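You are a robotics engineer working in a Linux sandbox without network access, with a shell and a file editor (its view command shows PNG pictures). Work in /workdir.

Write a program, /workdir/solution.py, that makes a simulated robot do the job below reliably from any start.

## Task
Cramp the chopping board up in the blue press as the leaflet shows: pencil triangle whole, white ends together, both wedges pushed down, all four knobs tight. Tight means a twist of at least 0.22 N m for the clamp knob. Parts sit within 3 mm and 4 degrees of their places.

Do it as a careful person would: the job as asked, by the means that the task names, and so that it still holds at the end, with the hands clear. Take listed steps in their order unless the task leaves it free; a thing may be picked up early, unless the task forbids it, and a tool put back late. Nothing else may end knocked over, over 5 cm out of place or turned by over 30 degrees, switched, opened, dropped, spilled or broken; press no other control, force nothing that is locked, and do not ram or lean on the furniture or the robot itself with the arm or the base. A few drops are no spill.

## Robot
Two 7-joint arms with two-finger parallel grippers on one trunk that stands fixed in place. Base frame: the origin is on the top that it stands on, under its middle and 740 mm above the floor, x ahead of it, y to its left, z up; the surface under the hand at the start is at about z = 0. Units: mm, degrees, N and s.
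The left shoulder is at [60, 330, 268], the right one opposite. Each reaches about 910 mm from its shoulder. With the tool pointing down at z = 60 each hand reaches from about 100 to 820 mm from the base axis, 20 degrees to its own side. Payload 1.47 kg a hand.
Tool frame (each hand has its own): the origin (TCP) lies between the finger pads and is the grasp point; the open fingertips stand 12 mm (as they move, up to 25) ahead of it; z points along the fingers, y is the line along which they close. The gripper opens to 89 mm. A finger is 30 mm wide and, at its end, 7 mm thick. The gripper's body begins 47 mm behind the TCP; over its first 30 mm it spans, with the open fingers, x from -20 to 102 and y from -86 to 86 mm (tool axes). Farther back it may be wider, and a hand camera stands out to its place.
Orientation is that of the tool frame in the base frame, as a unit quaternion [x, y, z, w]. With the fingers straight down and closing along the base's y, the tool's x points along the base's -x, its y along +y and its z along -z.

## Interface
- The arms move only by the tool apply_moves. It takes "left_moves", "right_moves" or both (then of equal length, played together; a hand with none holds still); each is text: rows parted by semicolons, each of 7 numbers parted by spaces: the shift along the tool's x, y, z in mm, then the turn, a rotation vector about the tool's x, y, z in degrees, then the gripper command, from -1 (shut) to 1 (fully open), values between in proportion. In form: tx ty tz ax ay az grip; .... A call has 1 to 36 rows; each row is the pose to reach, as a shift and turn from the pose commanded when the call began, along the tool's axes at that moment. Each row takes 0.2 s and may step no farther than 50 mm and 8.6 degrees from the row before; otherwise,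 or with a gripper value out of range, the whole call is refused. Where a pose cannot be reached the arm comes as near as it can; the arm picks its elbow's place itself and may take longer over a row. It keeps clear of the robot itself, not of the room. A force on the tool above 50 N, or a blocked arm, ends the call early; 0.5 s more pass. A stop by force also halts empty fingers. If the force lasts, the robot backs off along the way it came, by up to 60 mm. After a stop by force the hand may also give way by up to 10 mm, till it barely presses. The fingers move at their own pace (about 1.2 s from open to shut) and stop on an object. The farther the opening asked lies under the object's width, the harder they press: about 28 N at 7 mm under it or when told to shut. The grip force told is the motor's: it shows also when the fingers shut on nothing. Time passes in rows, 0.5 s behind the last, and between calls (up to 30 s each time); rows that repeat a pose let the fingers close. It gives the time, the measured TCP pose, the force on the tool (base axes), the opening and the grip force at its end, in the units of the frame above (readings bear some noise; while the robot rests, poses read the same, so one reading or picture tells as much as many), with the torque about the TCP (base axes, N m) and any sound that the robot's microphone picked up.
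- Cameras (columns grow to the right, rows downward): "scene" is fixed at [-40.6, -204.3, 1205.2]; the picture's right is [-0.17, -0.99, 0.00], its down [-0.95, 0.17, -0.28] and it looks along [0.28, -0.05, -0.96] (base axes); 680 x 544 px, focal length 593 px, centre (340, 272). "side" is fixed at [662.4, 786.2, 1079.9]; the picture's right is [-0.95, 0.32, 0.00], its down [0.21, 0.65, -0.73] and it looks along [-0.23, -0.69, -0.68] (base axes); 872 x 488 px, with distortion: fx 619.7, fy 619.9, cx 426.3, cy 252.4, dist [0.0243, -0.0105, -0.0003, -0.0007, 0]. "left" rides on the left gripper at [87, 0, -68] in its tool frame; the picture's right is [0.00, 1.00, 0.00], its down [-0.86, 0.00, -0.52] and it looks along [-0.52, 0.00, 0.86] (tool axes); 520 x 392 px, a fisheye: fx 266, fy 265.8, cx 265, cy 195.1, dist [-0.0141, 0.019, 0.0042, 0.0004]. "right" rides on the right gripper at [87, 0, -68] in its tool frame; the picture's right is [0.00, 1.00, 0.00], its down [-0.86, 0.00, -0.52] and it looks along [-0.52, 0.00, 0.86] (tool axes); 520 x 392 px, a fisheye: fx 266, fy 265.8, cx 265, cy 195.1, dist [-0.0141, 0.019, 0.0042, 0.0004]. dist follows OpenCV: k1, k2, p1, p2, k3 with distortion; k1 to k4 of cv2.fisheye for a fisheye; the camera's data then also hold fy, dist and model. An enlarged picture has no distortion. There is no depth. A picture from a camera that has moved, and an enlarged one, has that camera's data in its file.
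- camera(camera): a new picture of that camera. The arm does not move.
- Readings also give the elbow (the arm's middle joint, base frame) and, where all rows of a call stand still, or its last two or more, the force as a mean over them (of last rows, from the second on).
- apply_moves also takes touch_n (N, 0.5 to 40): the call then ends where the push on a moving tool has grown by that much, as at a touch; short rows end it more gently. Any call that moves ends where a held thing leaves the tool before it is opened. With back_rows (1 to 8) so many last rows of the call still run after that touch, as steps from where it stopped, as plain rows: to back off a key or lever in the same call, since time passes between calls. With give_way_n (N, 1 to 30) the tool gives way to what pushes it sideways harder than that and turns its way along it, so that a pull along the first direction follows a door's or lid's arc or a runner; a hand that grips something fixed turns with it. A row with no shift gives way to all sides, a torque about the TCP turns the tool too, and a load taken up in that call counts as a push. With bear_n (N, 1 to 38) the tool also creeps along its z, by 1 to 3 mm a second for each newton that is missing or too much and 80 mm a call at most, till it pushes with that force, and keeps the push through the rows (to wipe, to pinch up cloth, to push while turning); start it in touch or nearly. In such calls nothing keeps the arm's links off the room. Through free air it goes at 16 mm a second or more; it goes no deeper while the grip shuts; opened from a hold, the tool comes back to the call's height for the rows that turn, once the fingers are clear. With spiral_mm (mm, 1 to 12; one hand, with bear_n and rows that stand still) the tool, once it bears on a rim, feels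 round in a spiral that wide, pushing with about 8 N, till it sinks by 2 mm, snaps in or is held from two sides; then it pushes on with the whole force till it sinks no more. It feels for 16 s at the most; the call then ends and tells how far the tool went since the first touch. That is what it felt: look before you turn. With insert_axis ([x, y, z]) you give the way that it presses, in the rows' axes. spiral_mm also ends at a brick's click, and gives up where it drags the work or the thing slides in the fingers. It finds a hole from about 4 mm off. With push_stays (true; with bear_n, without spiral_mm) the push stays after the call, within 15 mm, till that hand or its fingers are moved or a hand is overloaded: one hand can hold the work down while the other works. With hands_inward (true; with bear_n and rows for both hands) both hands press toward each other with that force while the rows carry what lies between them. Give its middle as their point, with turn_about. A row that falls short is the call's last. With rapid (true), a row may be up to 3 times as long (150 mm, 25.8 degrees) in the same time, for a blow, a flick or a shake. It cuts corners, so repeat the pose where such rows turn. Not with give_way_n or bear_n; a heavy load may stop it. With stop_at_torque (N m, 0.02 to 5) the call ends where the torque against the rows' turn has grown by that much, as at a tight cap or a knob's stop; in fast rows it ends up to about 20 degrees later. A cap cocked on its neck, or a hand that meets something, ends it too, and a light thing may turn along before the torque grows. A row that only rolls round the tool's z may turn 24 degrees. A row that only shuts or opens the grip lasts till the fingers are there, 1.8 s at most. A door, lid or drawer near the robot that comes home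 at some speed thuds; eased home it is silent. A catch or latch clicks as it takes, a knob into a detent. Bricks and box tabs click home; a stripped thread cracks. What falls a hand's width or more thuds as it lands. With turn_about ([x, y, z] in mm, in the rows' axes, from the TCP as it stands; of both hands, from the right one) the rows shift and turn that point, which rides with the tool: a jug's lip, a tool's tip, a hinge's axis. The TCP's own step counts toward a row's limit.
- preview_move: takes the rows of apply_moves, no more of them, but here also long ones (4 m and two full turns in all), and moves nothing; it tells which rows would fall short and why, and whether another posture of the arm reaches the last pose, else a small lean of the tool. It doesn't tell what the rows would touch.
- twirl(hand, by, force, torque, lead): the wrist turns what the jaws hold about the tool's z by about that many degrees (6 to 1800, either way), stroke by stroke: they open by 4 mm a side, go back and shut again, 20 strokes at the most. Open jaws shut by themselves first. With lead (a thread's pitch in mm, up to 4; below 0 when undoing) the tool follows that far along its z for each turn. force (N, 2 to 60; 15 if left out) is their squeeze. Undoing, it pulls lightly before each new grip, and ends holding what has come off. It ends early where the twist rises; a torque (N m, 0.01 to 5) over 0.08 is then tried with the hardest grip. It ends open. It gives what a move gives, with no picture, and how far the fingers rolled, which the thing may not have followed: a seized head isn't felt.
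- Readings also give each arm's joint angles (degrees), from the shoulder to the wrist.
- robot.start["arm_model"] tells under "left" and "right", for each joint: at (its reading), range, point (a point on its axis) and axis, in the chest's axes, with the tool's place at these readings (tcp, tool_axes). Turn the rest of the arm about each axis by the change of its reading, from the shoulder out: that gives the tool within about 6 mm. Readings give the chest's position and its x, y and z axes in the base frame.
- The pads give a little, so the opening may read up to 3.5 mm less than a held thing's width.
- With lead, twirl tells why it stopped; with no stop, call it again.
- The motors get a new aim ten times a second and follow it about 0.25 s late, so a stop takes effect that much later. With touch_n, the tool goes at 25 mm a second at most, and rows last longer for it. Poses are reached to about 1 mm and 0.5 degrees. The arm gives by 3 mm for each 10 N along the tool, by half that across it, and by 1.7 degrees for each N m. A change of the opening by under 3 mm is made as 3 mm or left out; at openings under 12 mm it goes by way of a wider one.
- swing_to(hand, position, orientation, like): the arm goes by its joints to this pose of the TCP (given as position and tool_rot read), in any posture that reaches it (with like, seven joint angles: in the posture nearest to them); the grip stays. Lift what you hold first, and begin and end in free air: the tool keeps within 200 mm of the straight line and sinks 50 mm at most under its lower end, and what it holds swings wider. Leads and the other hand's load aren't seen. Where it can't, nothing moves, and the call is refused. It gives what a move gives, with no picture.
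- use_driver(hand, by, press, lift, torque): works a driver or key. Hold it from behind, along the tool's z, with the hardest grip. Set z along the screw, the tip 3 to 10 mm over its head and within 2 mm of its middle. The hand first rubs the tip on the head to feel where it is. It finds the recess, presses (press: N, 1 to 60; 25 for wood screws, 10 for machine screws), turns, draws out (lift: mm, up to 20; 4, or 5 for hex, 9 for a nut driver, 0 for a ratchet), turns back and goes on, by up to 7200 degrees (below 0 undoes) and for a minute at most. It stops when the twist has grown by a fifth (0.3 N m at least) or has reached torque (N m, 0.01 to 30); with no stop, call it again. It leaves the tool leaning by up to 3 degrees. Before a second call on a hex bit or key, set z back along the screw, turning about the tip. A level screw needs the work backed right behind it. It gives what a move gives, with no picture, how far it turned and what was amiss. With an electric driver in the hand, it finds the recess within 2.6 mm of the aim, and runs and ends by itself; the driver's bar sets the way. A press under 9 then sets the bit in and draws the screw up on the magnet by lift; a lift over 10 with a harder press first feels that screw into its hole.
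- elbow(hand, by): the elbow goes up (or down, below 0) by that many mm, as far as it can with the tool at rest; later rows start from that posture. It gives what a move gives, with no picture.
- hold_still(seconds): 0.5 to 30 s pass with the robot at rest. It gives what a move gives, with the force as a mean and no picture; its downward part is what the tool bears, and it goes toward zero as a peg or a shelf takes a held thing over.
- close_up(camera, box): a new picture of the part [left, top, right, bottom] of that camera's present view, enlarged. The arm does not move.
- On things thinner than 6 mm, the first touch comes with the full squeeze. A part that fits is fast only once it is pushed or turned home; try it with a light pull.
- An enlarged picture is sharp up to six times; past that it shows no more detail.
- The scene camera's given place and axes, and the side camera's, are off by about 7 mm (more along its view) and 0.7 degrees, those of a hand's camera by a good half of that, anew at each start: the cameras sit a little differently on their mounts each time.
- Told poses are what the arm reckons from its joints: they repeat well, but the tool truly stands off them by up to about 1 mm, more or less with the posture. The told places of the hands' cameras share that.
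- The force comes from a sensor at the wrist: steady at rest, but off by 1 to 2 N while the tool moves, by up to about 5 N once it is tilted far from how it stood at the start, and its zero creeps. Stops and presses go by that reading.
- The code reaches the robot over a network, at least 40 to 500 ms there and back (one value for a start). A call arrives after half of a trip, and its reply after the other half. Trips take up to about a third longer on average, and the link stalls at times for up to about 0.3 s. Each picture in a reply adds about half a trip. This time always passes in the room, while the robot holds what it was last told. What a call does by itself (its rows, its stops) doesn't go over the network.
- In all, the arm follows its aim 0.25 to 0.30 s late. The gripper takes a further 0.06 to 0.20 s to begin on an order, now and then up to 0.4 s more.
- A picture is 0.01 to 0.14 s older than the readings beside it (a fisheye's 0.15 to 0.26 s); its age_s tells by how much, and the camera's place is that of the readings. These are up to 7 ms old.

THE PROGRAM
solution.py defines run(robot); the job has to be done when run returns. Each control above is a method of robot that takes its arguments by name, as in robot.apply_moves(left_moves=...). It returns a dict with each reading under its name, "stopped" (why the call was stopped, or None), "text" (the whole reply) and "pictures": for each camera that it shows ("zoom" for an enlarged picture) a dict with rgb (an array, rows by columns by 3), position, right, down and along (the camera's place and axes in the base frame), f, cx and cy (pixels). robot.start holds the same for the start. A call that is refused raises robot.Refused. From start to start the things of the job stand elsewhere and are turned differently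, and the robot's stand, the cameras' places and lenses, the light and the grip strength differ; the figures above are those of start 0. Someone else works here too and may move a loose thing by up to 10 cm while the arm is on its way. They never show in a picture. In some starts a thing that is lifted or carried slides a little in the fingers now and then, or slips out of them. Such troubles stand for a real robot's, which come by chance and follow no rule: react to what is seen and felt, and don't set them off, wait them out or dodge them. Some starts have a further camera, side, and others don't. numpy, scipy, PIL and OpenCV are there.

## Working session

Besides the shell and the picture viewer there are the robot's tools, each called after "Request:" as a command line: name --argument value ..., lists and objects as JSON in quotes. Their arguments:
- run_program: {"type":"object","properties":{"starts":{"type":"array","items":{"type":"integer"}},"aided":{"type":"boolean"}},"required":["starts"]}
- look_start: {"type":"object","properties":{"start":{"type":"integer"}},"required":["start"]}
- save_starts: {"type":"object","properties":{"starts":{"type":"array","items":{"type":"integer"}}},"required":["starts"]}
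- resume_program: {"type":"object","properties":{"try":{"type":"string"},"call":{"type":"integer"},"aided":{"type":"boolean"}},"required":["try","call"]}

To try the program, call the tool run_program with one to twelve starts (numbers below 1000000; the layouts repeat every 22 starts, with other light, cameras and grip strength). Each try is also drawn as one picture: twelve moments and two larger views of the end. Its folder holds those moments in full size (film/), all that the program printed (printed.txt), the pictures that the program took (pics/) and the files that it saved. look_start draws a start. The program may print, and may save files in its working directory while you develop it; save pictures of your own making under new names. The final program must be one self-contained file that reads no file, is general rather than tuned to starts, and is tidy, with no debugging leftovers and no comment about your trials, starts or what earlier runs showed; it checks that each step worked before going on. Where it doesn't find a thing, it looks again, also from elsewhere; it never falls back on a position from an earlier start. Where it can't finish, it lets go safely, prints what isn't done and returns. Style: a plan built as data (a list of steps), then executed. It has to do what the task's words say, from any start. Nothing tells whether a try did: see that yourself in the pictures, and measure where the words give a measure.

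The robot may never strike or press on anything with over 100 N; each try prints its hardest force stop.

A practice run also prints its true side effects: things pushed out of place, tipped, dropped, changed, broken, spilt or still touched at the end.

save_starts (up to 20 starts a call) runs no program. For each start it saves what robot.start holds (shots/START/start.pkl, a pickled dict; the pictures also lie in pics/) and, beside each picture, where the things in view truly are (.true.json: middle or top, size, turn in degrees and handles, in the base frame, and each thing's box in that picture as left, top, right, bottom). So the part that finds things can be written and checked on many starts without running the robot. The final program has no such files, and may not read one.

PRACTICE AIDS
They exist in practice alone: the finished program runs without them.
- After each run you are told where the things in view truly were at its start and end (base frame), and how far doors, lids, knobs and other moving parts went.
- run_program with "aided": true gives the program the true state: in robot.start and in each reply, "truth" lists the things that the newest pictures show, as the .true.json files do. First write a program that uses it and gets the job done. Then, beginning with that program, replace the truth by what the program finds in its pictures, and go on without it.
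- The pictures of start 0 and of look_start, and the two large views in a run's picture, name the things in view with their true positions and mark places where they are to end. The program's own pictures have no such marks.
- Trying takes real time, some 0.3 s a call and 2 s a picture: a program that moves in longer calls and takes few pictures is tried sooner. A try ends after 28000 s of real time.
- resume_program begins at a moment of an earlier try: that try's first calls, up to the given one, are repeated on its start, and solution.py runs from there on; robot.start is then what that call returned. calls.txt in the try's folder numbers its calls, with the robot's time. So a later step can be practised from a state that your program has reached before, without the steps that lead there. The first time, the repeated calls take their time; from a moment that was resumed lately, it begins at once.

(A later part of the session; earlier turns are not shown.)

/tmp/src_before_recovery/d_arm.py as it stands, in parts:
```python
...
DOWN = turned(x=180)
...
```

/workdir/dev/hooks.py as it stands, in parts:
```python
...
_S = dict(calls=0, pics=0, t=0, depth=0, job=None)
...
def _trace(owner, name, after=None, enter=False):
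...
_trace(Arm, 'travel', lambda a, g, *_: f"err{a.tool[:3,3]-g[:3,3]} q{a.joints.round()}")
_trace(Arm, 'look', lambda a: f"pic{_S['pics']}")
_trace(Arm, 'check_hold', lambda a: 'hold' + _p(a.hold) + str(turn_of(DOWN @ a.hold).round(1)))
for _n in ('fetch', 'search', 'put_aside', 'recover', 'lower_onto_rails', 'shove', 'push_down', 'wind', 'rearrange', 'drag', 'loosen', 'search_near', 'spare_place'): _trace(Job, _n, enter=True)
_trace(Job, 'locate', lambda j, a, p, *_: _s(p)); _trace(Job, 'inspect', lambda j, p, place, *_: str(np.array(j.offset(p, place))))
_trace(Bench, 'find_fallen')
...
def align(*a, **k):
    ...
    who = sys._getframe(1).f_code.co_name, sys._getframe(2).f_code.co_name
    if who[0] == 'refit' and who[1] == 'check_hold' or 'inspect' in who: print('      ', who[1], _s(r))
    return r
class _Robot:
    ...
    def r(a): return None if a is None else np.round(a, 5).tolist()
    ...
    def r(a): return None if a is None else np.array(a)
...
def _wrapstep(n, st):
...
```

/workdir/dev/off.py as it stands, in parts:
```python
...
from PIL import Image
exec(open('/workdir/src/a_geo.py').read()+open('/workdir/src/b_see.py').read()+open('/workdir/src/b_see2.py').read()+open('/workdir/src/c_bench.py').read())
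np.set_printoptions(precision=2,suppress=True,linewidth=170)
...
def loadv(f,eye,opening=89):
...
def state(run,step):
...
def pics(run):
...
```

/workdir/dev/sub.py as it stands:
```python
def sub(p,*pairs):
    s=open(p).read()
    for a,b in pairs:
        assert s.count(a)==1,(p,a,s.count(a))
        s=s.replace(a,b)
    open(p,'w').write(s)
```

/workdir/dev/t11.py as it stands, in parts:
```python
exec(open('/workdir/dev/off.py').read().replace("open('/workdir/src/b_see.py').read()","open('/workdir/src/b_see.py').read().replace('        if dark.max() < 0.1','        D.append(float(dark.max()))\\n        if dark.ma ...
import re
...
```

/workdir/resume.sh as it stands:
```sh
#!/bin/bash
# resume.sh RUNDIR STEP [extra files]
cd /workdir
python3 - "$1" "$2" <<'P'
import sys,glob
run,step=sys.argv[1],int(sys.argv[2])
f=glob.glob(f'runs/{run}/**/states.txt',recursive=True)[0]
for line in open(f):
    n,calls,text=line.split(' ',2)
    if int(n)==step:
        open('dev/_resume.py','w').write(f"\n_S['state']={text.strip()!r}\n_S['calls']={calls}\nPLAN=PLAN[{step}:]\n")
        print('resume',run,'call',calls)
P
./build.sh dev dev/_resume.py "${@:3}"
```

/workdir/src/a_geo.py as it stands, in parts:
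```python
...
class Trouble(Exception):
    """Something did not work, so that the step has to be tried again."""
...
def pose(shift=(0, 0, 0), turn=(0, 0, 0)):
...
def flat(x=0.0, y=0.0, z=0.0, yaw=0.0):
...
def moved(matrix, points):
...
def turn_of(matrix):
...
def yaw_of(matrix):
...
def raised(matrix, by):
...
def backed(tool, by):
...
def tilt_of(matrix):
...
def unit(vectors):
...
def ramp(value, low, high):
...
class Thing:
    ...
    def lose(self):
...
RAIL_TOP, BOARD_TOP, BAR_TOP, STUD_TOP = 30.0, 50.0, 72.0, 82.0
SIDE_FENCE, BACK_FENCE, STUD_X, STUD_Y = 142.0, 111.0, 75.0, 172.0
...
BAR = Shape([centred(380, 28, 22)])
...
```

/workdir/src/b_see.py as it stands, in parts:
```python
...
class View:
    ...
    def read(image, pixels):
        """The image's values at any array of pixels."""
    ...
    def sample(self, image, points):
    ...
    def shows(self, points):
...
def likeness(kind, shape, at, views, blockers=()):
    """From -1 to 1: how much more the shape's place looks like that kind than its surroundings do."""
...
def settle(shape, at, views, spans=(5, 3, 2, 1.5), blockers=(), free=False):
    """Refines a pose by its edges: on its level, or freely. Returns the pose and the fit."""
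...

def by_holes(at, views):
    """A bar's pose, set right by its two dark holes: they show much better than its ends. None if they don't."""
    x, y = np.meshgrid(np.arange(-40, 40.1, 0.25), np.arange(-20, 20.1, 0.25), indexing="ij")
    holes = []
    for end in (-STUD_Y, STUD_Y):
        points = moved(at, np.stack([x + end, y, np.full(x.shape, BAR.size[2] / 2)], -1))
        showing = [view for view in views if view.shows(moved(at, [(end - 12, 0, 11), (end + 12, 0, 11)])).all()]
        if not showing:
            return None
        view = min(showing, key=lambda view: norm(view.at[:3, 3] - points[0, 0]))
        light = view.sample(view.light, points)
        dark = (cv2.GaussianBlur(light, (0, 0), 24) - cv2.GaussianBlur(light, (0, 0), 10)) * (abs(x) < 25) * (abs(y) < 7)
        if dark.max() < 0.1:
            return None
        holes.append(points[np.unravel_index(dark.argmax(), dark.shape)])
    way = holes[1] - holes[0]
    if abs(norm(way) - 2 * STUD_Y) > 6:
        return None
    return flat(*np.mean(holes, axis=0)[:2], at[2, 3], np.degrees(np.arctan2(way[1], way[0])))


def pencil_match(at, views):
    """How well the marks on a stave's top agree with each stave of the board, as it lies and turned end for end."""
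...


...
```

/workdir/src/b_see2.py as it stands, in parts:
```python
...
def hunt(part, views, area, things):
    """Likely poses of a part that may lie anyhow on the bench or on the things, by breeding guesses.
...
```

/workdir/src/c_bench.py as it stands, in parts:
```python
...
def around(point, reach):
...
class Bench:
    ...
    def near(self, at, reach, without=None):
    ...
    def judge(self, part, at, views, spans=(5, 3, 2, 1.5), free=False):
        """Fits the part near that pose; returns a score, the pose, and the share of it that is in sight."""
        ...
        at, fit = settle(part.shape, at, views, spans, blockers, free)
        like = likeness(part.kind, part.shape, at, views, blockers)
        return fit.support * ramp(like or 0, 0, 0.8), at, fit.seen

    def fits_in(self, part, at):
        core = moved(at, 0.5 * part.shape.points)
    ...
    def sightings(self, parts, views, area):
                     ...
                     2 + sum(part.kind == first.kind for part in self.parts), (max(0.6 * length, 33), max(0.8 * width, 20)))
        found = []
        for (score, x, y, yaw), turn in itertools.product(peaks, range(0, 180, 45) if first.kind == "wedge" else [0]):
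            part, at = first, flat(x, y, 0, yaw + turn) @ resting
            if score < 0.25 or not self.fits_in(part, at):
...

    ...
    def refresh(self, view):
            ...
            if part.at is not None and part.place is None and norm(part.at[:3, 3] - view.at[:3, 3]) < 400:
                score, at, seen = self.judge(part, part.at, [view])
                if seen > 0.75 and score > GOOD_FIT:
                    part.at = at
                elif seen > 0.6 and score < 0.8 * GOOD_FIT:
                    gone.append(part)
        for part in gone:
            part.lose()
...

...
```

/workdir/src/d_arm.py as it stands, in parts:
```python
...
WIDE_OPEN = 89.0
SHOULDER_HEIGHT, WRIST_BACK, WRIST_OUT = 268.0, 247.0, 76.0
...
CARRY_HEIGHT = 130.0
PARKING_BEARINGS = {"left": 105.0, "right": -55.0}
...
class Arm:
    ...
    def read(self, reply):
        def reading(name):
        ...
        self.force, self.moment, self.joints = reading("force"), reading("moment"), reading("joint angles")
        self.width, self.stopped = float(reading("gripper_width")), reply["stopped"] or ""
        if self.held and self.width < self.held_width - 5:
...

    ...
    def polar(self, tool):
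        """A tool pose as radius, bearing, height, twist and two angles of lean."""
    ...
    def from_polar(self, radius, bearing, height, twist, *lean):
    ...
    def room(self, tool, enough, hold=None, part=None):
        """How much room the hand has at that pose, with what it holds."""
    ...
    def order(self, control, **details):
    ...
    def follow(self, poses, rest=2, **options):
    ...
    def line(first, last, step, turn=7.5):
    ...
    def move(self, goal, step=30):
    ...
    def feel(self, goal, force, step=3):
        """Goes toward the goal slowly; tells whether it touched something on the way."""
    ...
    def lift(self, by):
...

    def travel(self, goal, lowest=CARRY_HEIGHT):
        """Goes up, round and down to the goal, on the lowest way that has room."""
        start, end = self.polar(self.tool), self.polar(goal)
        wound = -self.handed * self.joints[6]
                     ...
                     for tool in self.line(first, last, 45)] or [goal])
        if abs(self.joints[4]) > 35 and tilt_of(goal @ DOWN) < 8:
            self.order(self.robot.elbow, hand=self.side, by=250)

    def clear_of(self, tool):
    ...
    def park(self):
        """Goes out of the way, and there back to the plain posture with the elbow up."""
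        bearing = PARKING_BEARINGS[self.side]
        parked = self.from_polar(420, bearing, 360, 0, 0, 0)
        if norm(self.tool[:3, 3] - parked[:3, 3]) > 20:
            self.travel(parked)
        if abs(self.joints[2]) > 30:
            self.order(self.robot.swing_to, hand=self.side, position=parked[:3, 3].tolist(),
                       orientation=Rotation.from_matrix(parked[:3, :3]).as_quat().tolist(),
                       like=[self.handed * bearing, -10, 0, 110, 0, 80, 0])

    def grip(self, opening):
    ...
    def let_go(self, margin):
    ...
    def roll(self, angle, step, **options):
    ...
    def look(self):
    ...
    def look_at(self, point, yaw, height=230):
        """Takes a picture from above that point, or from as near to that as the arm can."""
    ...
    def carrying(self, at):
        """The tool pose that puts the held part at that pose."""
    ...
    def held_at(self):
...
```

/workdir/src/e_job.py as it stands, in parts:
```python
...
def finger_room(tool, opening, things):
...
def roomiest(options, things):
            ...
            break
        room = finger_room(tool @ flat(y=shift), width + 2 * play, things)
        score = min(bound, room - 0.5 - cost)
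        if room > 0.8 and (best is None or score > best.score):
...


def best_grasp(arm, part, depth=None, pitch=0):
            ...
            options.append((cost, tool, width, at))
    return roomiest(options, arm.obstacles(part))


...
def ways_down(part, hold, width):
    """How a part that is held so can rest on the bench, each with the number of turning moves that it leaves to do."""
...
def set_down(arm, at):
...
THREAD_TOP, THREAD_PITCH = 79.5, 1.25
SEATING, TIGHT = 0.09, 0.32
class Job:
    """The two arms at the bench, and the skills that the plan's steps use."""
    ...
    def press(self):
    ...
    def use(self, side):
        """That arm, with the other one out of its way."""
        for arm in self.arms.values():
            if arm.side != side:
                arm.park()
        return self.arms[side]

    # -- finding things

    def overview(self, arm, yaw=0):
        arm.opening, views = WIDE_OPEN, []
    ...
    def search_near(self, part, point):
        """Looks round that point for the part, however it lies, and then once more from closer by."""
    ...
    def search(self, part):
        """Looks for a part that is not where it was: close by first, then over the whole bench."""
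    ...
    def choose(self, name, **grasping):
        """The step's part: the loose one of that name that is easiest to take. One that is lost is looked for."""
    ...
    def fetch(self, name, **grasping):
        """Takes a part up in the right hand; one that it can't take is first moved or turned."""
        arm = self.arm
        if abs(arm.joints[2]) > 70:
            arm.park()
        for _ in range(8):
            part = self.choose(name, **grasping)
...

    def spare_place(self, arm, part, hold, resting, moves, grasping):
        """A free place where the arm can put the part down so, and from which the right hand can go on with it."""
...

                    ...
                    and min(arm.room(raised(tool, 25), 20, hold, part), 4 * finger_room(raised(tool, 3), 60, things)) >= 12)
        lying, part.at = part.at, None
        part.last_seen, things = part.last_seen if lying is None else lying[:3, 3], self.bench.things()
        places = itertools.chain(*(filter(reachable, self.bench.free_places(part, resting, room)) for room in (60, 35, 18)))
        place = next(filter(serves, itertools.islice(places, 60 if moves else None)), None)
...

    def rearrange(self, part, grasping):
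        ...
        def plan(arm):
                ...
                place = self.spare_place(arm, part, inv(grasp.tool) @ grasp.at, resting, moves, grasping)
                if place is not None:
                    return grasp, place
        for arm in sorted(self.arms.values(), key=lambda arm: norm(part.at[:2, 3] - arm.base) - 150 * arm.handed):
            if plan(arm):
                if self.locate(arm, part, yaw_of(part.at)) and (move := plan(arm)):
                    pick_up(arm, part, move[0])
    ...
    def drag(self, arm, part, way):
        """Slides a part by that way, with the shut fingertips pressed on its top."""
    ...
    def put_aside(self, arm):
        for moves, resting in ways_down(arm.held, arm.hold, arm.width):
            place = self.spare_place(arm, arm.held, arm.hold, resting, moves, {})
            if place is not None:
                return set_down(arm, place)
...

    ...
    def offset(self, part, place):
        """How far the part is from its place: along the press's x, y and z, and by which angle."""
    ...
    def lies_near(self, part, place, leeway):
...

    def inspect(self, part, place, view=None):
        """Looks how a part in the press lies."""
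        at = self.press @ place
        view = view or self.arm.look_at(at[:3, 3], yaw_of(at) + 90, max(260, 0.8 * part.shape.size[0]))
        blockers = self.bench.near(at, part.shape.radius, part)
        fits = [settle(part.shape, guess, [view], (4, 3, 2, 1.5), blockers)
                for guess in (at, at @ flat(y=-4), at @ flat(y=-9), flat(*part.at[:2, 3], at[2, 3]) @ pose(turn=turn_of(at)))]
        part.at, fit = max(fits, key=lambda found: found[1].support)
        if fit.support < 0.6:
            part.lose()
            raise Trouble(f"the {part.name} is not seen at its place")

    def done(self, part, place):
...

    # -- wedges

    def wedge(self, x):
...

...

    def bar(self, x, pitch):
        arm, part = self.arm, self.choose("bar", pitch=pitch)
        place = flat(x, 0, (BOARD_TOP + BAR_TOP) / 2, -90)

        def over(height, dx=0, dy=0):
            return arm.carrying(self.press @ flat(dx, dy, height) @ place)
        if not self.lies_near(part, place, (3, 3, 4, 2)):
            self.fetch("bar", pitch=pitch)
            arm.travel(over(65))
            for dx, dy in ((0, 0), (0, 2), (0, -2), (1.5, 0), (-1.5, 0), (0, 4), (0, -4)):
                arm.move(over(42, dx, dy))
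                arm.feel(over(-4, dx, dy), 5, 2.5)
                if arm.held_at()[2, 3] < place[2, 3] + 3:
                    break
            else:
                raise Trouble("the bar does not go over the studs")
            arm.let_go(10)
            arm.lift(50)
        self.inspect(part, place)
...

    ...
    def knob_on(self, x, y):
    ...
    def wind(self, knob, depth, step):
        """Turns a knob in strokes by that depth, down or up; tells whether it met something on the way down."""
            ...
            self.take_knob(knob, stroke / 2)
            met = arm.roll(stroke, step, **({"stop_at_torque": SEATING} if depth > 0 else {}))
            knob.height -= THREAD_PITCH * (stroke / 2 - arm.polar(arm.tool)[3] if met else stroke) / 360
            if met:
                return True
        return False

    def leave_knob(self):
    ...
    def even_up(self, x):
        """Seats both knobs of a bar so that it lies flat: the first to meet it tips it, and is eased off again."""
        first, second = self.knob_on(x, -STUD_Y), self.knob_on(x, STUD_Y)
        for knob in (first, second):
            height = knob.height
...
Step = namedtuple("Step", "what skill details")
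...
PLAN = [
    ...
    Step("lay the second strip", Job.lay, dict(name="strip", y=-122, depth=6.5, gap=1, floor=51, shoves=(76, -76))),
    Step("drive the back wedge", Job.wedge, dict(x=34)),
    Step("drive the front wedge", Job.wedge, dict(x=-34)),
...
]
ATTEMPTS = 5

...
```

View /workdir/v/m.png

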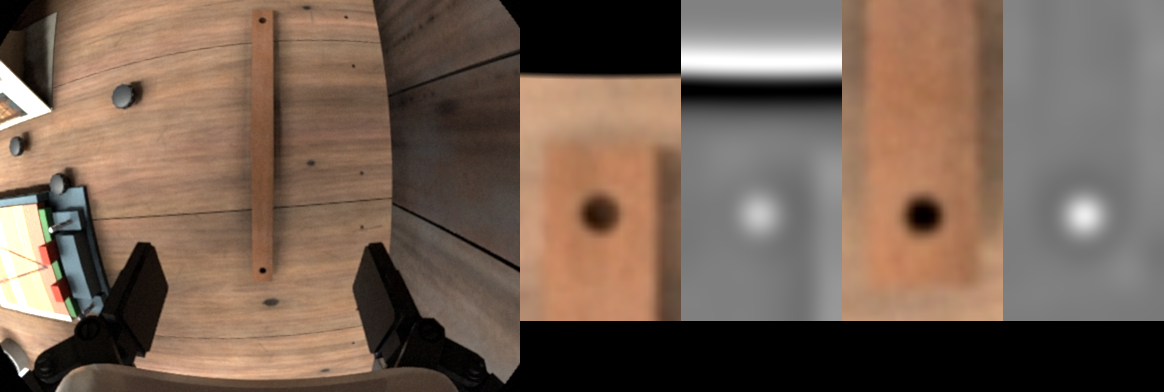

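```bash
cd /workdir; python3 - <<'P'
import sys,re; sys.path.insert(0,'dev')
from sub import sub
s=open('src/b_see.py').read()
a=s.index('def by_holes'); b=s.index('def pencil_match')
s=s[:a]+'''def by_holes(at, views):
    """Sets a lying bar's pose right by its two dark holes, which show much better than its ends."""
    x, y = np.meshgrid(np.arange(-40, 40.1, 0.25), np.arange(-20, 20.1, 0.25), indexing="ij")
    holes, expected = [], []
    for end in (-STUD_Y, STUD_Y):
        points = moved(at, np.stack([x + end, y, np.full(x.shape, BAR.size[2] / 2)], -1))
        middle = points.mean((0, 1))
        view = max(views, key=lambda view: view.shows(middle) / norm(view.at[:3, 3] - middle))
        light, shown = view.sample(view.light, points), view.shows(points)
        light = np.where(shown, light, np.median(light[shown]) if shown.any() else np.float32(0))
        dark = (cv2.GaussianBlur(light, (0, 0), 24) - cv2.GaussianBlur(light, (0, 0), 10)) * (abs(x) < 25) * (abs(y) < 7)
        if dark.max() > 0.13:
            holes.append(points[np.unravel_index(dark.argmax(), dark.shape)])
            expected.append(middle)
    if len(holes) == 2 and abs(norm(holes[1] - holes[0]) - 2 * STUD_Y) < 6:
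        way = holes[1] - holes[0]
        return flat(*np.mean(holes, axis=0)[:2], at[2, 3], np.degrees(np.arctan2(way[1], way[0])))
    return flat(*(holes[0] - expected[0])) @ at if len(holes) == 1 else at


'''+s[b:]
open('src/b_see.py','w').write(s)
sub('src/c_bench.py',('''        like = likeness(part.kind, part.shape, at, views, blockers)
''','''        like = likeness(part.kind, part.shape, at, views, blockers)
        if part.kind == "bar" and tilt_of(at) < 0.1:
            at = by_holes(at, views)
'''))
P
sed -i "s/if dark.max() < 0.1/if dark.max() > 0.13/g; s/\.replace('    if abs(norm(way) - 2','[^']*')//" dev/t11.py; python3 dev/t11.py | sed 's/np.float64//g; s/array//g'| cut -c1-130 | sed -E 's/edges.*holes/holes/'
```

```text
022_start0 press [ 264.54 -271.12]
   [296.4 189.5] 178.1 holes (([297.18, 189.22]), (178.2)) [0.42 0.63]
   [ 450. -250.] 90.0 holes (([ 449.31, -237.26]), (90.28)) [0.48 0.55]
   [ 485.  -822.4] 5.6 holes (([ 484.58, -820.51]), (5.72)) [0.55 0.42]
   [ 450. -675.] -45.0 holes (([ 441.46, -666.31]), (-45.26)) [0.53 0.39]
   [ 450. -675.] -45.0 holes (([ 436.52, -661.92]), (-44.75)) [0.24 0.21]
   [ 450. -675.] -45.0 holes (([ 452.4 , -677.61]), (-45.02)) [0.02 0.07]
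   [ 450. -675.] -45.0 holes (([ 451.66, -675.45]), (-44.8)) [0.   0.07]
022_start3 press [ 315.67 -269.01]
   [ 348.5 -766.9] 1.4 holes (([ 348.39, -766.64]), (1.59)) [0.54 0.39]
   [365.3 273.3] 177.0 holes (([366.99, 272.98]), (177.04)) [0.4  0.55]
   [355.8 273.6] 177.0 holes (([366.64, 273.21]), (177.1)) [0.4  0.57]
   [354.8 273.8] 176.9 holes (([366.53, 273.15]), (177.1)) [0.38 0.58]
   [354.4 273.7] 177.0 holes (([366.75, 273.4 ]), (177.12)) [0.4  0.59]
   [354.8 274. ] 177.0 holes (([366.37, 273.33]), (177.11)) [0.35 0.56]
022_start4 press [ 314.23 -268.89]
   [ 424.8 -788.6] 176.3 holes (([ 424.39, -787.97]), (176.4)) [0.51 0.72]
   [ 450. -650.] 45.0 holes (([ 440.9 , -658.85]), (45.29)) [0.65 0.71]
   [ 475. -650.] 45.0 holes (([ 466.67, -657.11]), (45.02)) [0.61 0.7 ]
   [439.4 194.5] 2.1 holes (([424.47, 193.93]), (2.22)) [0.7  0.45]
   [425. 175.] 0.0 holes (([402.94, 176.15]), (0.09)) [0.69 0.47]
   [425. 175.] 0.0 holes (([411.4 , 176.14]), (0.15)) [0.71 0.46]
022_start5 press [ 314.91 -269.72]
   [ 470.6 -753. ] 175.5 holes (([ 470.51, -752.51]), (175.66)) [0.47 0.72]
   [ 450. -725.] 0.0 holes (([ 437.19, -725.11]), (0.54)) [0.7 0.5]
   [ 450. -725.] 0.0 holes (([ 458.94, -724.67]), (-0.05)) [0.01 0.05]
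   [ 450. -725.] 0.0 holes (([ 454.59, -725.37]), (-0.1)) [0.01 0.03]
   [ 450. -725.] 0.0 holes (([ 456.25, -724.77]), (0.12)) [0.01 0.03]
022_start8 press [ 266.19 -270.05]
   [ 309.2 -755.9] 2.9 holes (([ 310.81, -754.39]), (3.03)) [0.76 0.57]
   [294.5 194.2] -0.1 holes (([294.14, 193.48]), (-0.21)) [0.83 0.43]
022_start12 press [ 313.33 -269.15]
   [ 327.1 -722.3] -1.2 holes (([ 326.95, -720.82]), (-1.13)) [0.87 0.56]
   [ 350. -725.] 0.0 holes (([ 338.16, -723.04]), (-0.06)) [0.87 0.58]
   [ 350. -725.] 0.0 holes (([ 327.34, -723.91]), (0.03)) [0.85 0.63]
   [ 350. -725.] 0.0 holes (([ 329.42, -722.87]), (0.3)) [0.51 0.39]
   [ 350. -725.] 0.0 holes (([ 358.47, -723.05]), (0.02)) [0.02 0.05]
```

```bash
cd /workdir; python3 - <<'P'
import sys,re; sys.path.insert(0,'dev')
from sub import sub
sub('src/b_see.py',('''    """Sets a lying bar's pose right by its two dark holes, which show much better than its ends."""''',
'''    """A lying bar's pose by its dark holes, which show much better than its ends; None if they are not there."""'''),
('''    holes, expected = [], []
''','''    holes, expected, in_sight = [], [], False
'''),
('''        if dark.max() > 0.13:
''','''        in_sight |= view.shows(middle)
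        if dark.max() > 0.13:
'''),
('''    return flat(*(holes[0] - expected[0])) @ at if len(holes) == 1 else at
''','''    if len(holes) == 1:
        return flat(*(holes[0] - expected[0])) @ at
    return None if in_sight else at
'''))
sub('src/c_bench.py',('''        like = likeness(part.kind, part.shape, at, views, blockers)
        if part.kind == "bar" and tilt_of(at) < 0.1:
            at = by_holes(at, views)
        return fit.support * ramp(like or 0, 0, 0.8), at, fit.seen
''','''        score = fit.support * ramp(likeness(part.kind, part.shape, at, views, blockers) or 0, 0, 0.8)
        better = by_holes(at, views) if part.kind == "bar" and abs(at[2, 2]) > 0.9999 else at
        return (0.3 * score, at, fit.seen) if better is None else (score, better, fit.seen)
'''),
('''                score, at, seen = self.judge(part, part.at, [view])
''','''                score, at, seen = self.judge(part, part.at, [view])
                for slide in (-30, -15, 15, 30) if seen > 0.75 and score < 0.88 and part.kind in ("stave", "strip") else ():
                    other = self.judge(part, part.at @ flat(slide), [view])
                    if other[0] > score + 0.05 and other[2] > 0.75:
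                        score, at, seen = other
'''))
sub('src/d_arm.py',('''        self.width, self.stopped = float''','''        self.elbow = reading("elbow")
        self.width, self.stopped = float'''),
('''    def travel(self, goal, lowest=CARRY_HEIGHT):
        """Goes up, round and down to the goal, on the lowest way that has room."""
''','''    def raise_elbow(self, leeway=75):
        """Lifts the elbow when it has drifted aside from the line between the shoulder and the wrist."""
        x, y = unit(backed(self.tool, WRIST_BACK)[:2, 3] - self.base)
        if abs((self.elbow[:2] - self.base) @ (-y, x)) > leeway:
            self.order(self.robot.elbow, hand=self.side, by=250)

    def unwind(self):
        """Swings the upper arm, which twists as the arm moves about, back to its plain posture; this is done high up."""
        _, bearing, _, twist = self.polar(self.tool)[:4]
        bearing = self.handed * min(self.handed * bearing, 55)
        high = self.from_polar(410, bearing, 360, np.clip(twist, -120, 120), 0, 0)
        self.go_round(high, CARRY_HEIGHT)
        self.raise_elbow(30)
        self.order(self.robot.swing_to, hand=self.side, position=high[:3, 3].tolist(),
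                   orientation=Rotation.from_matrix(high[:3, :3]).as_quat().tolist(),
                   like=[self.handed * bearing, -12, 0, 110, 0, 80, self.joints[6]])

    def travel(self, goal, lowest=CARRY_HEIGHT):
        if abs(self.joints[2]) > 70 and abs(self.polar(goal)[1] - self.polar(self.tool)[1]) > 15:
            self.unwind()
        self.raise_elbow()
        self.go_round(goal, lowest)
        self.raise_elbow()

    def go_round(self, goal, lowest):
        """Goes up, round and down to the goal, on the lowest way that has room."""
'''),
('''        if abs(self.joints[4]) > 35 and tilt_of(goal @ DOWN) < 8:
            self.order(self.robot.elbow, hand=self.side, by=250)
''',''),
('''        """Goes out of the way, and there back to the plain posture with the elbow up."""
        bearing = PARKING_BEARINGS[self.side]
        parked = self.from_polar(420, bearing, 360, 0, 0, 0)
        if norm(self.tool[:3, 3] - parked[:3, 3]) > 20:
            self.travel(parked)
        if abs(self.joints[2]) > 30:
            self.order(self.robot.swing_to, hand=self.side, position=parked[:3, 3].tolist(),
                       orientation=Rotation.from_matrix(parked[:3, :3]).as_quat().tolist(),
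                       like=[self.handed * bearing, -10, 0, 110, 0, 80, 0])
''','''        parked = self.from_polar(420, PARKING_BEARINGS[self.side], 360, 0, 0, 0)
        if norm(self.tool[:3, 3] - parked[:3, 3]) > 20:
            self.travel(parked)
'''))
sub('src/e_job.py',('''        if abs(arm.joints[2]) > 70:
            arm.park()
''',''),
('''        room = finger_room(tool @ flat(y=shift), width + 2 * play, things)
''','''        room = min(finger_room(backed(tool, back) @ flat(y=shift), width + 2 * play, things) for back in (0, 45))
'''),
('''            if place is not None:
                return set_down(arm, place)
        raise Trouble(f"there is no free place for the {arm.held.name}")
''','''            if place is not None:
                set_down(arm, place)
                return part.lose()
        raise Trouble(f"there is no free place for the {part.name}")
'''),
('''        for moves, resting in ways_down(arm.held, arm.hold, arm.width):
            place = self.spare_place(arm, arm.held, arm.hold, resting, moves, {})
''','''        """Puts the held part down, to be looked at afresh: it may not have sat in the fingers as it seemed to."""
        part = arm.held
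        for moves, resting in ways_down(part, arm.hold, arm.width):
            place = self.spare_place(arm, part, arm.hold, resting, moves, {})
'''),
('''        def over(height, dx=0, dy=0):
            return arm.carrying(self.press @ flat(dx, dy, height) @ place)
        if not self.lies_near(part, place, (3, 3, 4, 2)):
            self.fetch("bar", pitch=pitch)
            arm.travel(over(65))
            for dx, dy in ((0, 0), (0, 2), (0, -2), (1.5, 0), (-1.5, 0), (0, 4), (0, -4)):
                arm.move(over(42, dx, dy))
                arm.feel(over(-4, dx, dy), 5, 2.5)
                if arm.held_at()[2, 3] < place[2, 3] + 3:
                    break
            else:
                raise Trouble("the bar does not go over the studs")
            arm.let_go(10)
''','''        if not self.lies_near(part, place, (3, 3, 4, 2)):
            self.fetch("bar", pitch=pitch)
            self.over_studs(place)
            arm.let_go(10)
'''),
('''    def bar(self, x, pitch):
''','''    def over_studs(self, place):
        """Lowers the held bar over its studs, rubbing it to and fro on their tops till both holes catch."""
        arm, caught = self.arm, STUD_TOP - BOARD_TOP - 6

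        def over(height, x=0):
            return arm.carrying(self.press @ flat(x, y, height) @ place)

        def rub(height):
            arm.follow([over(height, x) for x in (0, 1, 2, 3, 3, 2, 1, 0, -1, -2, -3, -3, -2, -1, 0)])
        for y in sorted(np.arange(-5, 6) * 1.7, key=abs):
            arm.travel(over(caught + 16), 0)
            if arm.feel(over(caught), 4, 2):
                rub(arm.held_at()[2, 3] - place[2, 3] - 2)
                if arm.feel(over(caught), 4, 2):
                    continue
            rub(caught)
            arm.feel(over(-4), 7, 2.5)
            if arm.held_at()[2, 3] < place[2, 3] + 4:
                return
            break
        arm.move(over(caught + 16), 5)
        raise Trouble("the bar does not go over the studs")

    def bar(self, x, pitch):
'''),
('''            met = arm.roll(stroke, step, **({"stop_at_torque": SEATING} if depth > 0 else {}))
            knob.height -= THREAD_PITCH * (stroke / 2 - arm.polar(arm.tool)[3] if met else stroke) / 360
''','''            met = arm.roll(stroke, step, **({"stop_at_torque": SEATING} if depth > 0 else {}))
            if met:
                met = arm.roll(18, 2, stop_at_torque=SEATING)
                stroke = stroke / 2 - arm.polar(arm.tool)[3]
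            knob.height -= THREAD_PITCH * stroke / 360
'''),
('''        first, second = self.knob_on(x, -STUD_Y), self.knob_on(x, STUD_Y)
''','''        first, second = self.knob_on(x, -STUD_Y), self.knob_on(x, STUD_Y)
'''))
P
sed -n '/def wind/,/def tighten/p' src/e_job.py
```

```text
    def wind(self, knob, depth, step):
        """Turns a knob in strokes by that depth, down or up; tells whether it met something on the way down."""
        arm, goal = self.arm, knob.height - depth
        limit = self.on_stud(*knob.place[:2, 3], knob.height)[1]
        while abs(knob.height - goal) > 0.03:
            stroke = np.clip(360 * (knob.height - goal) / THREAD_PITCH, -2 * limit, 2 * limit)
            self.take_knob(knob, stroke / 2)
            met = arm.roll(stroke, step, **({"stop_at_torque": SEATING} if depth > 0 else {}))
            if met:
                met = arm.roll(18, 2, stop_at_torque=SEATING)
                stroke = stroke / 2 - arm.polar(arm.tool)[3]
            knob.height -= THREAD_PITCH * stroke / 360
            if met:
                return True
        return False

    def leave_knob(self):
        self.arm.grip(45)
        self.arm.lift(40)

    def run_down(self, x, y):
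        knob = self.knob_on(x, y)
        self.wind(knob, knob.height - BAR_TOP - 0.8, 24)
        self.leave_knob()

    def even_up(self, x):
        """Seats both knobs of a bar so that it lies flat: the first to meet it tips it, and is eased off again."""
        first, second = self.knob_on(x, -STUD_Y), self.knob_on(x, STUD_Y)
        for knob in (first, second):
            height = knob.height
            if not self.wind(knob, 5, 9):
                raise Trouble("a knob does not meet its bar")
            if knob is first:
                self.wind(knob, (knob.height - height) / 6 - 0.08, 9)
            self.leave_knob()

    def tighten(self, x, y):
```

```bash
cd /workdir; grep -n 'last_seen' src/*.py dev/hooks.py dev/off.py | cut -c1-170; grep -v '^$' runs/022_start3/printed.txt | grep -B6 -m1 slipped | cut -c1-150;  grep -v '^$' runs/022_start4/printed.txt | grep -B5 'stave 4 slipped' | cut -c1-150
```

```text
src/a_geo.py:165:        self.last_seen = self.place = self.height = None
src/a_geo.py:169:            self.last_seen, self.at = self.at[:3, 3], None
src/c_bench.py:139:            self.find_parts([part], [view], around(part.last_seen, 130 + part.shape.radius))
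src/c_bench.py:149:        start = part.last_seen if part.at is None else part.at[:3, 3]
src/d_arm.py:32:            part.last_seen = (self.tool @ self.hold)[:3, 3]
src/e_job.py:212:        if part.last_seen is not None and self.search_near(part, part.last_seen):
src/e_job.py:275:        part.last_seen, things = part.last_seen if lying is None else lying[:3, 3], self.bench.things()
dev/hooks.py:68:    return json.dumps(dict(things=[(r(t.at), r(t.place), r(t.last_seen), getattr(t, 'height', None)) for t in [b.press, b.leaflet, b.rack] + b.parts],
dev/hooks.py:75:        t.at, t.place, t.last_seen, t.height = r(at), r(place), r(seen), h
dev/off.py:47:    for t,(at,place,seen,h) in zip([b.press,b.leaflet,b.rack]+b.parts,d['things']): t.at,t.place,t.last_seen=r(at),r(place),r(seen)
#119   travel(right (281.0,-505.9,85.4 y12.8 t0.0)) -> None err[ 0.3 -0.5  0. ] q[ -7. -26. -36. 164. -24.  40. -33.]
#120   grip(right 50.00) -> None | (281.2,-506.4,85.4 y12.5 t0.4) f[-0.1 -0.1 -0.5] m[ 3 -2  2] w50.0
#121   feel(right (281.0,-505.9,31.4 y12.8 t0.0) 5 5) -> False | (281.4,-506.7,30.9 y12.5 t0.1) f[ 0.2 -0.3 -0.2] m[7 2 1] w50.0
#122   grip(right 0) -> None | (281.5,-506.5,31.0 y12.9 t0.2) f[ 0.1 -0.4 -0.1] m[11 -8  0] w38.1
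#122   lose(stave 3(260.8,-507.4,10.0 y12.8 t0.0)) -> None 
#123 t300 >> lower_onto_rails((0.0,29.0,40.0 y0.0 t0.0) 16.50 0)
!!TROUBLE the stave 3 slipped out of the fingers
#178   grip(right 58.00) -> None | (385.0,125.6,60.7 y2.3 t0.4) f[ 0.3 -0.4  0.4] m[7 5 2] w58.0
#179   feel(right (385.2,124.5,30.5 y2.2 t0.0) 5 5) -> False | (384.9,124.6,30.4 y2.3 t0.2) f[ 0.6 -0.5  0.5] m[ 9 10  2] w58.0
#180   grip(right 0) -> None | (385.0,124.6,30.5 y2.3 t0.2) f[ 0.1 -0.4  0.4] m[ 7 -7  1] w46.0
#180   lose(stave 4(325.2,122.2,10.0 y2.2 t0.0)) -> None 
#181 t394 >> lower_onto_rails((0.0,-13.0,40.0 y0.0 t0.0) 16.50 0)
!!TROUBLE the stave 4 slipped out of the fingers
```

```bash
cd /workdir; python3 - <<'P'
import sys,re; sys.path.insert(0,'dev')
from sub import sub
sub('src/a_geo.py',("self.last_seen, self.at = self.at[:3, 3], None","self.last_seen, self.at = self.at, None"))
sub('src/c_bench.py',("around(part.last_seen, 130","around(part.last_seen[:3, 3], 130"),
("""        start = part.last_seen if part.at is None else part.at[:3, 3]
        for x, y in points[np.argsort(norm(points - start[:2], axis=1))]:""","""        for x, y in points[np.argsort(norm(points - part.last_seen[:2, 3], axis=1))]:"""),
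("""        found = []
        for at, leans in hunt(part, views, area, self.near(flat(*np.mean(area, axis=1)), np.ptp(area, axis=1).max(), part)):
""","""        found, middle = [], flat(*np.mean(area, axis=1))
        guesses = hunt(part, views, area, self.near(middle, np.ptp(area, axis=1).max(), part))
        if part.last_seen is not None and norm((part.last_seen - self.press.at)[:2, 3]) < 200:
            guesses += [(raised(part.last_seen, height - part.last_seen[2, 3]), True) for height in range(52, 100, 7)]
        for at, leans in guesses:
"""))
sub('src/d_arm.py',("part.last_seen = (self.tool @ self.hold)[:3, 3]","part.last_seen = self.held_at()"))
sub('src/e_job.py',("self.search_near(part, part.last_seen):","self.search_near(part, part.last_seen[:3, 3]):"),
("""        lying, part.at = part.at, None
        part.last_seen, things = part.last_seen if lying is None else lying[:3, 3], self.bench.things()
""","""        lying = part.at
        part.lose()
        things = self.bench.things()
"""),
("""        for knob in (first, second):
            height = knob.height
""","""        for knob in (first, second):
"""),
("self.wind(knob, (knob.height - height) / 6 - 0.08, 9)","self.wind(first, min(first.height - second.height, 0) / 6 - 0.08, 9)"),
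("""        for arm in self.arms.values():
            arm.opening = WIDE_OPEN
            arm.park()
""","""        for arm in self.arms.values():
            if arm.held:
                arm.feel(raised(arm.tool, -arm.tool[2, 3]), 3)
                arm.let_go(14)
                arm.lift(60)
            arm.opening = WIDE_OPEN
            arm.park()
"""),
("""    def inspect(self, part, place, view=None):
        \"\"\"Looks how a part in the press lies.\"\"\"
        at = self.press @ place
        view = view or self.arm.look_at(at[:3, 3], yaw_of(at) + 90, max(260, 0.8 * part.shape.size[0]))
""","""    def inspect(self, part, place):
        \"\"\"Looks how a part in the press lies.\"\"\"
        at = self.press @ place
        view = self.use("right").look_at(at[:3, 3], yaw_of(at) + 90, max(260, 0.8 * part.shape.size[0]))
"""),
("""    # -- wedges
""","""    def true_up(self):
        \"\"\"Looks at the laid board, and slides any stave or strip whose ends have got out of line.\"\"\"
        arm = self.use("right")
        view = arm.look_at(self.press[:3, 3], yaw_of(self.press) + 90, 280)
        for part in (part for part in self.bench.parts if part.place is not None):
            place, blockers = self.press @ part.place, self.bench.near(self.press, 200, part)
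            at, fit = max((settle(part.shape, place @ flat(x), [view], (4, 3, 2, 1.5), blockers) for x in (0, -7, 7)),
                          key=lambda found: found[1].support)
            off = (place - at)[:3, 3] @ place[:3, 0]
            if fit.support > 0.6 and abs(off) > 2.2:
                part.at = at
                self.drag(arm, part, off * place[:3, 0])

    # -- wedges
"""),
("""    Step("drive the back wedge",""","""    Step("see that the ends are in line", Job.true_up, {}),
    Step("drive the back wedge","""),
("ATTEMPTS = 5","ATTEMPTS = 6"))
sub('dev/hooks.py',("t.at, t.place, t.last_seen, t.height = r(at), r(place), r(seen), h","t.at, t.place, t.last_seen, t.height = r(at), r(place), r(seen), h\n        if seen is not None and t.last_seen.shape == (3,): t.last_seen = flat(*seen)"),
("'rearrange', 'drag',","'rearrange', 'over_studs', 'drag',"),
("_trace(Arm, 'look',","_trace(Arm, 'unwind', enter=True)\n_trace(Arm, 'look',"),
("or 'inspect' in who:","or 'inspect' in who or 'true_up' in who:"))
sub('resume.sh',("PLAN=PLAN[{step}:]","PLAN=PLAN[{step+int(os.environ.get('SHIFT',0))}:]"),("import sys,glob","import sys,glob,os"))
P
cat > dev/t13.py <<'P'
exec(open('/workdir/dev/off.py').read())
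for s in (0,3,4,5,8,12):
    run=f'022_start{s}'; b,E=state(run,9); fs=pics(run)
    L=[l for l in open(f'runs/{run}/printed.txt') if l.strip()]
    import re
    k=[i for i,l in enumerate(L) if '===== 9 ' in l][0]
    n=int(re.search(r'pic(\d+)',[x for x in L[:k] if 'look(' in x][-1]).group(1))
    view=loadv(fs[n-1],E['right']); out=[]
    for part in (part for part in b.parts if part.place is not None):
        place, blockers = b.press.at @ part.place, b.near(b.press.at, 200, part)
        at, fit = max((settle(part.shape, place @ flat(x), [view], (4, 3, 2, 1.5), blockers) for x in (0, -7, 7)), key=lambda found: found[1].support)
        out.append(f"{(place - at)[:3, 3] @ place[:3, 0]:.1f}/{fit.support:.2f}")
    print(s,*out)
P
python3 dev/t13.py
```

```text
0 0.0/0.00 0.0/0.00 -0.0/1.00 -0.7/0.91 -0.9/0.70 -0.2/0.97 0.0/0.00 -0.1/1.00
3 0.0/0.00 0.0/0.00 -0.8/0.92 -0.6/0.93 -0.4/0.65 -0.5/0.96 0.0/0.00 -1.1/0.90
4 0.0/0.00 0.0/0.00 -1.6/0.95 -1.9/0.98 -1.5/0.76 -0.8/0.99 0.0/0.00 -0.9/0.95
5 0.0/0.00 0.0/0.00 -13.2/0.65 -0.1/0.98 -0.4/0.82 -0.4/0.94 -0.0/0.94 0.0/0.00
8 0.0/0.00 0.0/0.00 -4.0/0.96 -0.6/0.98 -0.3/0.78 -0.3/0.99 0.0/0.00 0.4/0.96
12 0.0/0.00 0.0/0.00 -0.0/0.00 -0.5/0.97 -0.5/0.80 -0.3/0.93 -0.5/1.00 0.0/0.00
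```

```bash
cd /workdir; python3 - <<'P'
import sys,re; sys.path.insert(0,'dev')
from sub import sub
s=open('src/e_job.py').read()
a=s.index('    def true_up'); b=s.index('    # -- wedges')
s=s[:a]+'''    def true_up(self):
        """Looks at each laid stave and strip once more, and slides any whose ends have got out of line."""
        for part in sorted((part for part in self.bench.parts if part.place is not None), key=lambda part: part.place[1, 3]):
            for _ in range(3):
                self.inspect(part, part.place, 0.35)
                off = self.offset(part, part.place)[0]
                if abs(off) < 2.2:
                    break
                self.drag(self.arm, part, -off * self.press[:3, 0])
            else:
                raise Trouble(f"the {part.name} does not get into line")

'''+s[b:]
open('src/e_job.py','w').write(s)
sub('src/e_job.py',("def inspect(self, part, place):","def inspect(self, part, place, least=0.6):"),
('''        fits = [settle(part.shape, guess, [view], (4, 3, 2, 1.5), blockers)
                for guess in (at, at @ flat(y=-4), at @ flat(y=-9), flat(*part.at[:2, 3], at[2, 3]) @ pose(turn=turn_of(at)))]
        part.at, fit = max(fits, key=lambda found: found[1].support)
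        if fit.support < 0.6:
''','''        fits = [settle(part.shape, at @ flat(*shift), [view], (4, 3, 2, 1.5), blockers)
                for shift in ((0, 0), (0, -4), (0, -9), (-7, 0), (-15, 0), (7, 0))]
        part.at, fit = max(fits, key=lambda found: found[1].support + 0.04 * (found is fits[0]))
        if fit.support < least:
'''))
sub('dev/hooks.py',("or 'inspect' in who or 'true_up' in who:",":"),("lambda j, p, place, *_: str(np.array(j.offset(p, place)))","lambda j, p, place, *_: str(np.array(j.offset(p, place))) + ' sup ' + ' '.join(f'{v:.2f}' for v in _S.pop('sup', []))"),
("    return r\nclass _Robot","    if 'inspect' in who: _S.setdefault('sup', []).append(r.support)\n    return r\nclass _Robot"))
P
cat > dev/_x.py <<'P'

_errs = [(0, 0), (4.5, 0), (0, 0.7), (-2.5, -0.5), (1, 1.0)]
def _bartest(job, x, pitch):
    arm = job.arm
    part = job.choose("bar", pitch=pitch)
    place = flat(x, 0, (BOARD_TOP + BAR_TOP) / 2, -90)
    job.fetch("bar", pitch=pitch)
    true = arm.hold
    for dx, yaw in _errs:
        print('   ---- error', dx, yaw)
        arm.hold = true @ flat(dx, 0, 0, yaw)
        attempt(lambda: job.over_studs(place))
        arm.feel(raised(arm.tool, 45), 15, 3)
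    arm.hold = true
    job.over_studs(place); arm.let_go(10); arm.lift(50); job.inspect(part, place); job.done(part, place)
PLAN = [_wrapstep(90, Step('true', Job.true_up, {})), _wrapstep(91, Step('b', _bartest, dict(x=75, pitch=0))), _wrapstep(92, Step('b', _bartest, dict(x=-75, pitch=25)))]
P
./resume.sh 022_start5 12 dev/_x.py
```

```text
resume 022_start5 call 342
1993 solution.py
```

Request:
resume_program --try "022_start5" --call 342

```text
start 5: the program ran to its end; ended at 1536 s after 323 calls; force stops 0; side effects: none; picture: runs/023_start5/film.png
truly, at the start (base frame, mm): marked stave middle [390.0, -599.0, 10.0], turned -95.0 degrees; marked stave middle [286.0, -16.0, 10.0], turned 94.0 degrees; marked stave middle [316.0, -523.0, 10.0], turned -90.0 degrees; marked stave middle [195.0, 136.0, 10.0], turned -98.0 degrees; marked stave middle [287.0, -671.0, 10.0], turned 95.0 degrees; marked stave middle [315.0, 55.0, 10.0], turned -90.0 degrees; green packing strip middle [478.0, -170.0, 9.0], turned 1.0 degrees; clamping bar middle [390.0, 250.0, 11.0], turned -177.0 degrees; red wedge middle [512.0, 128.0, 30.0], turned -23.0 degrees; green packing strip middle [396.0, -485.0, 9.0], turned 90.0 degrees; clamping bar middle [470.0, -753.0, 11.0], turned -4.0 degrees; red wedge middle [539.0, 43.0, 30.0], turned 151.0 degrees; clamp knob middle [529.0, -314.0, 15.0], turned -12.0 degrees; clamp knob middle [450.0, -420.0, 15.0], turned -152.0 degrees; clamp knob middle [561.0, -564.0, 15.0], turned 56.0 degrees; clamp knob middle [672.0, 75.0, 15.0], turned -97.0 degrees
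truly, at the end (base frame, mm): marked stave middle [315.0, -161.0, 40.0], turned -90.0 degrees; marked stave middle [316.0, -200.0, 40.0], turned -90.0 degrees; marked stave middle [315.0, -241.0, 40.0], turned -90.0 degrees; marked stave middle [315.0, -283.0, 40.0], turned -90.0 degrees; marked stave middle [316.0, -324.0, 40.0], turned -90.0 degrees; marked stave middle [316.0, -363.0, 40.0], turned -90.0 degrees; green packing strip middle [315.0, -391.0, 39.0], turned -90.0 degrees; clamping bar middle [240.0, -271.0, 61.0], turned 90.0 degrees; red wedge middle [282.0, -406.0, 50.0], turned -90.0 degrees; green packing strip middle [315.0, -136.0, 39.0], turned 90.0 degrees; clamping bar middle [390.0, -270.0, 61.0], turned -90.0 degrees; red wedge middle [345.0, -406.0, 50.0], turned -90.0 degrees; clamp knob middle [529.0, -314.0, 15.0], turned -12.0 degrees; clamp knob middle [450.0, -420.0, 15.0], turned -152.0 degrees; clamp knob middle [561.0, -564.0, 15.0], turned 56.0 degrees; clamp knob middle [672.0, 75.0, 15.0], turned -97.0 degrees
```

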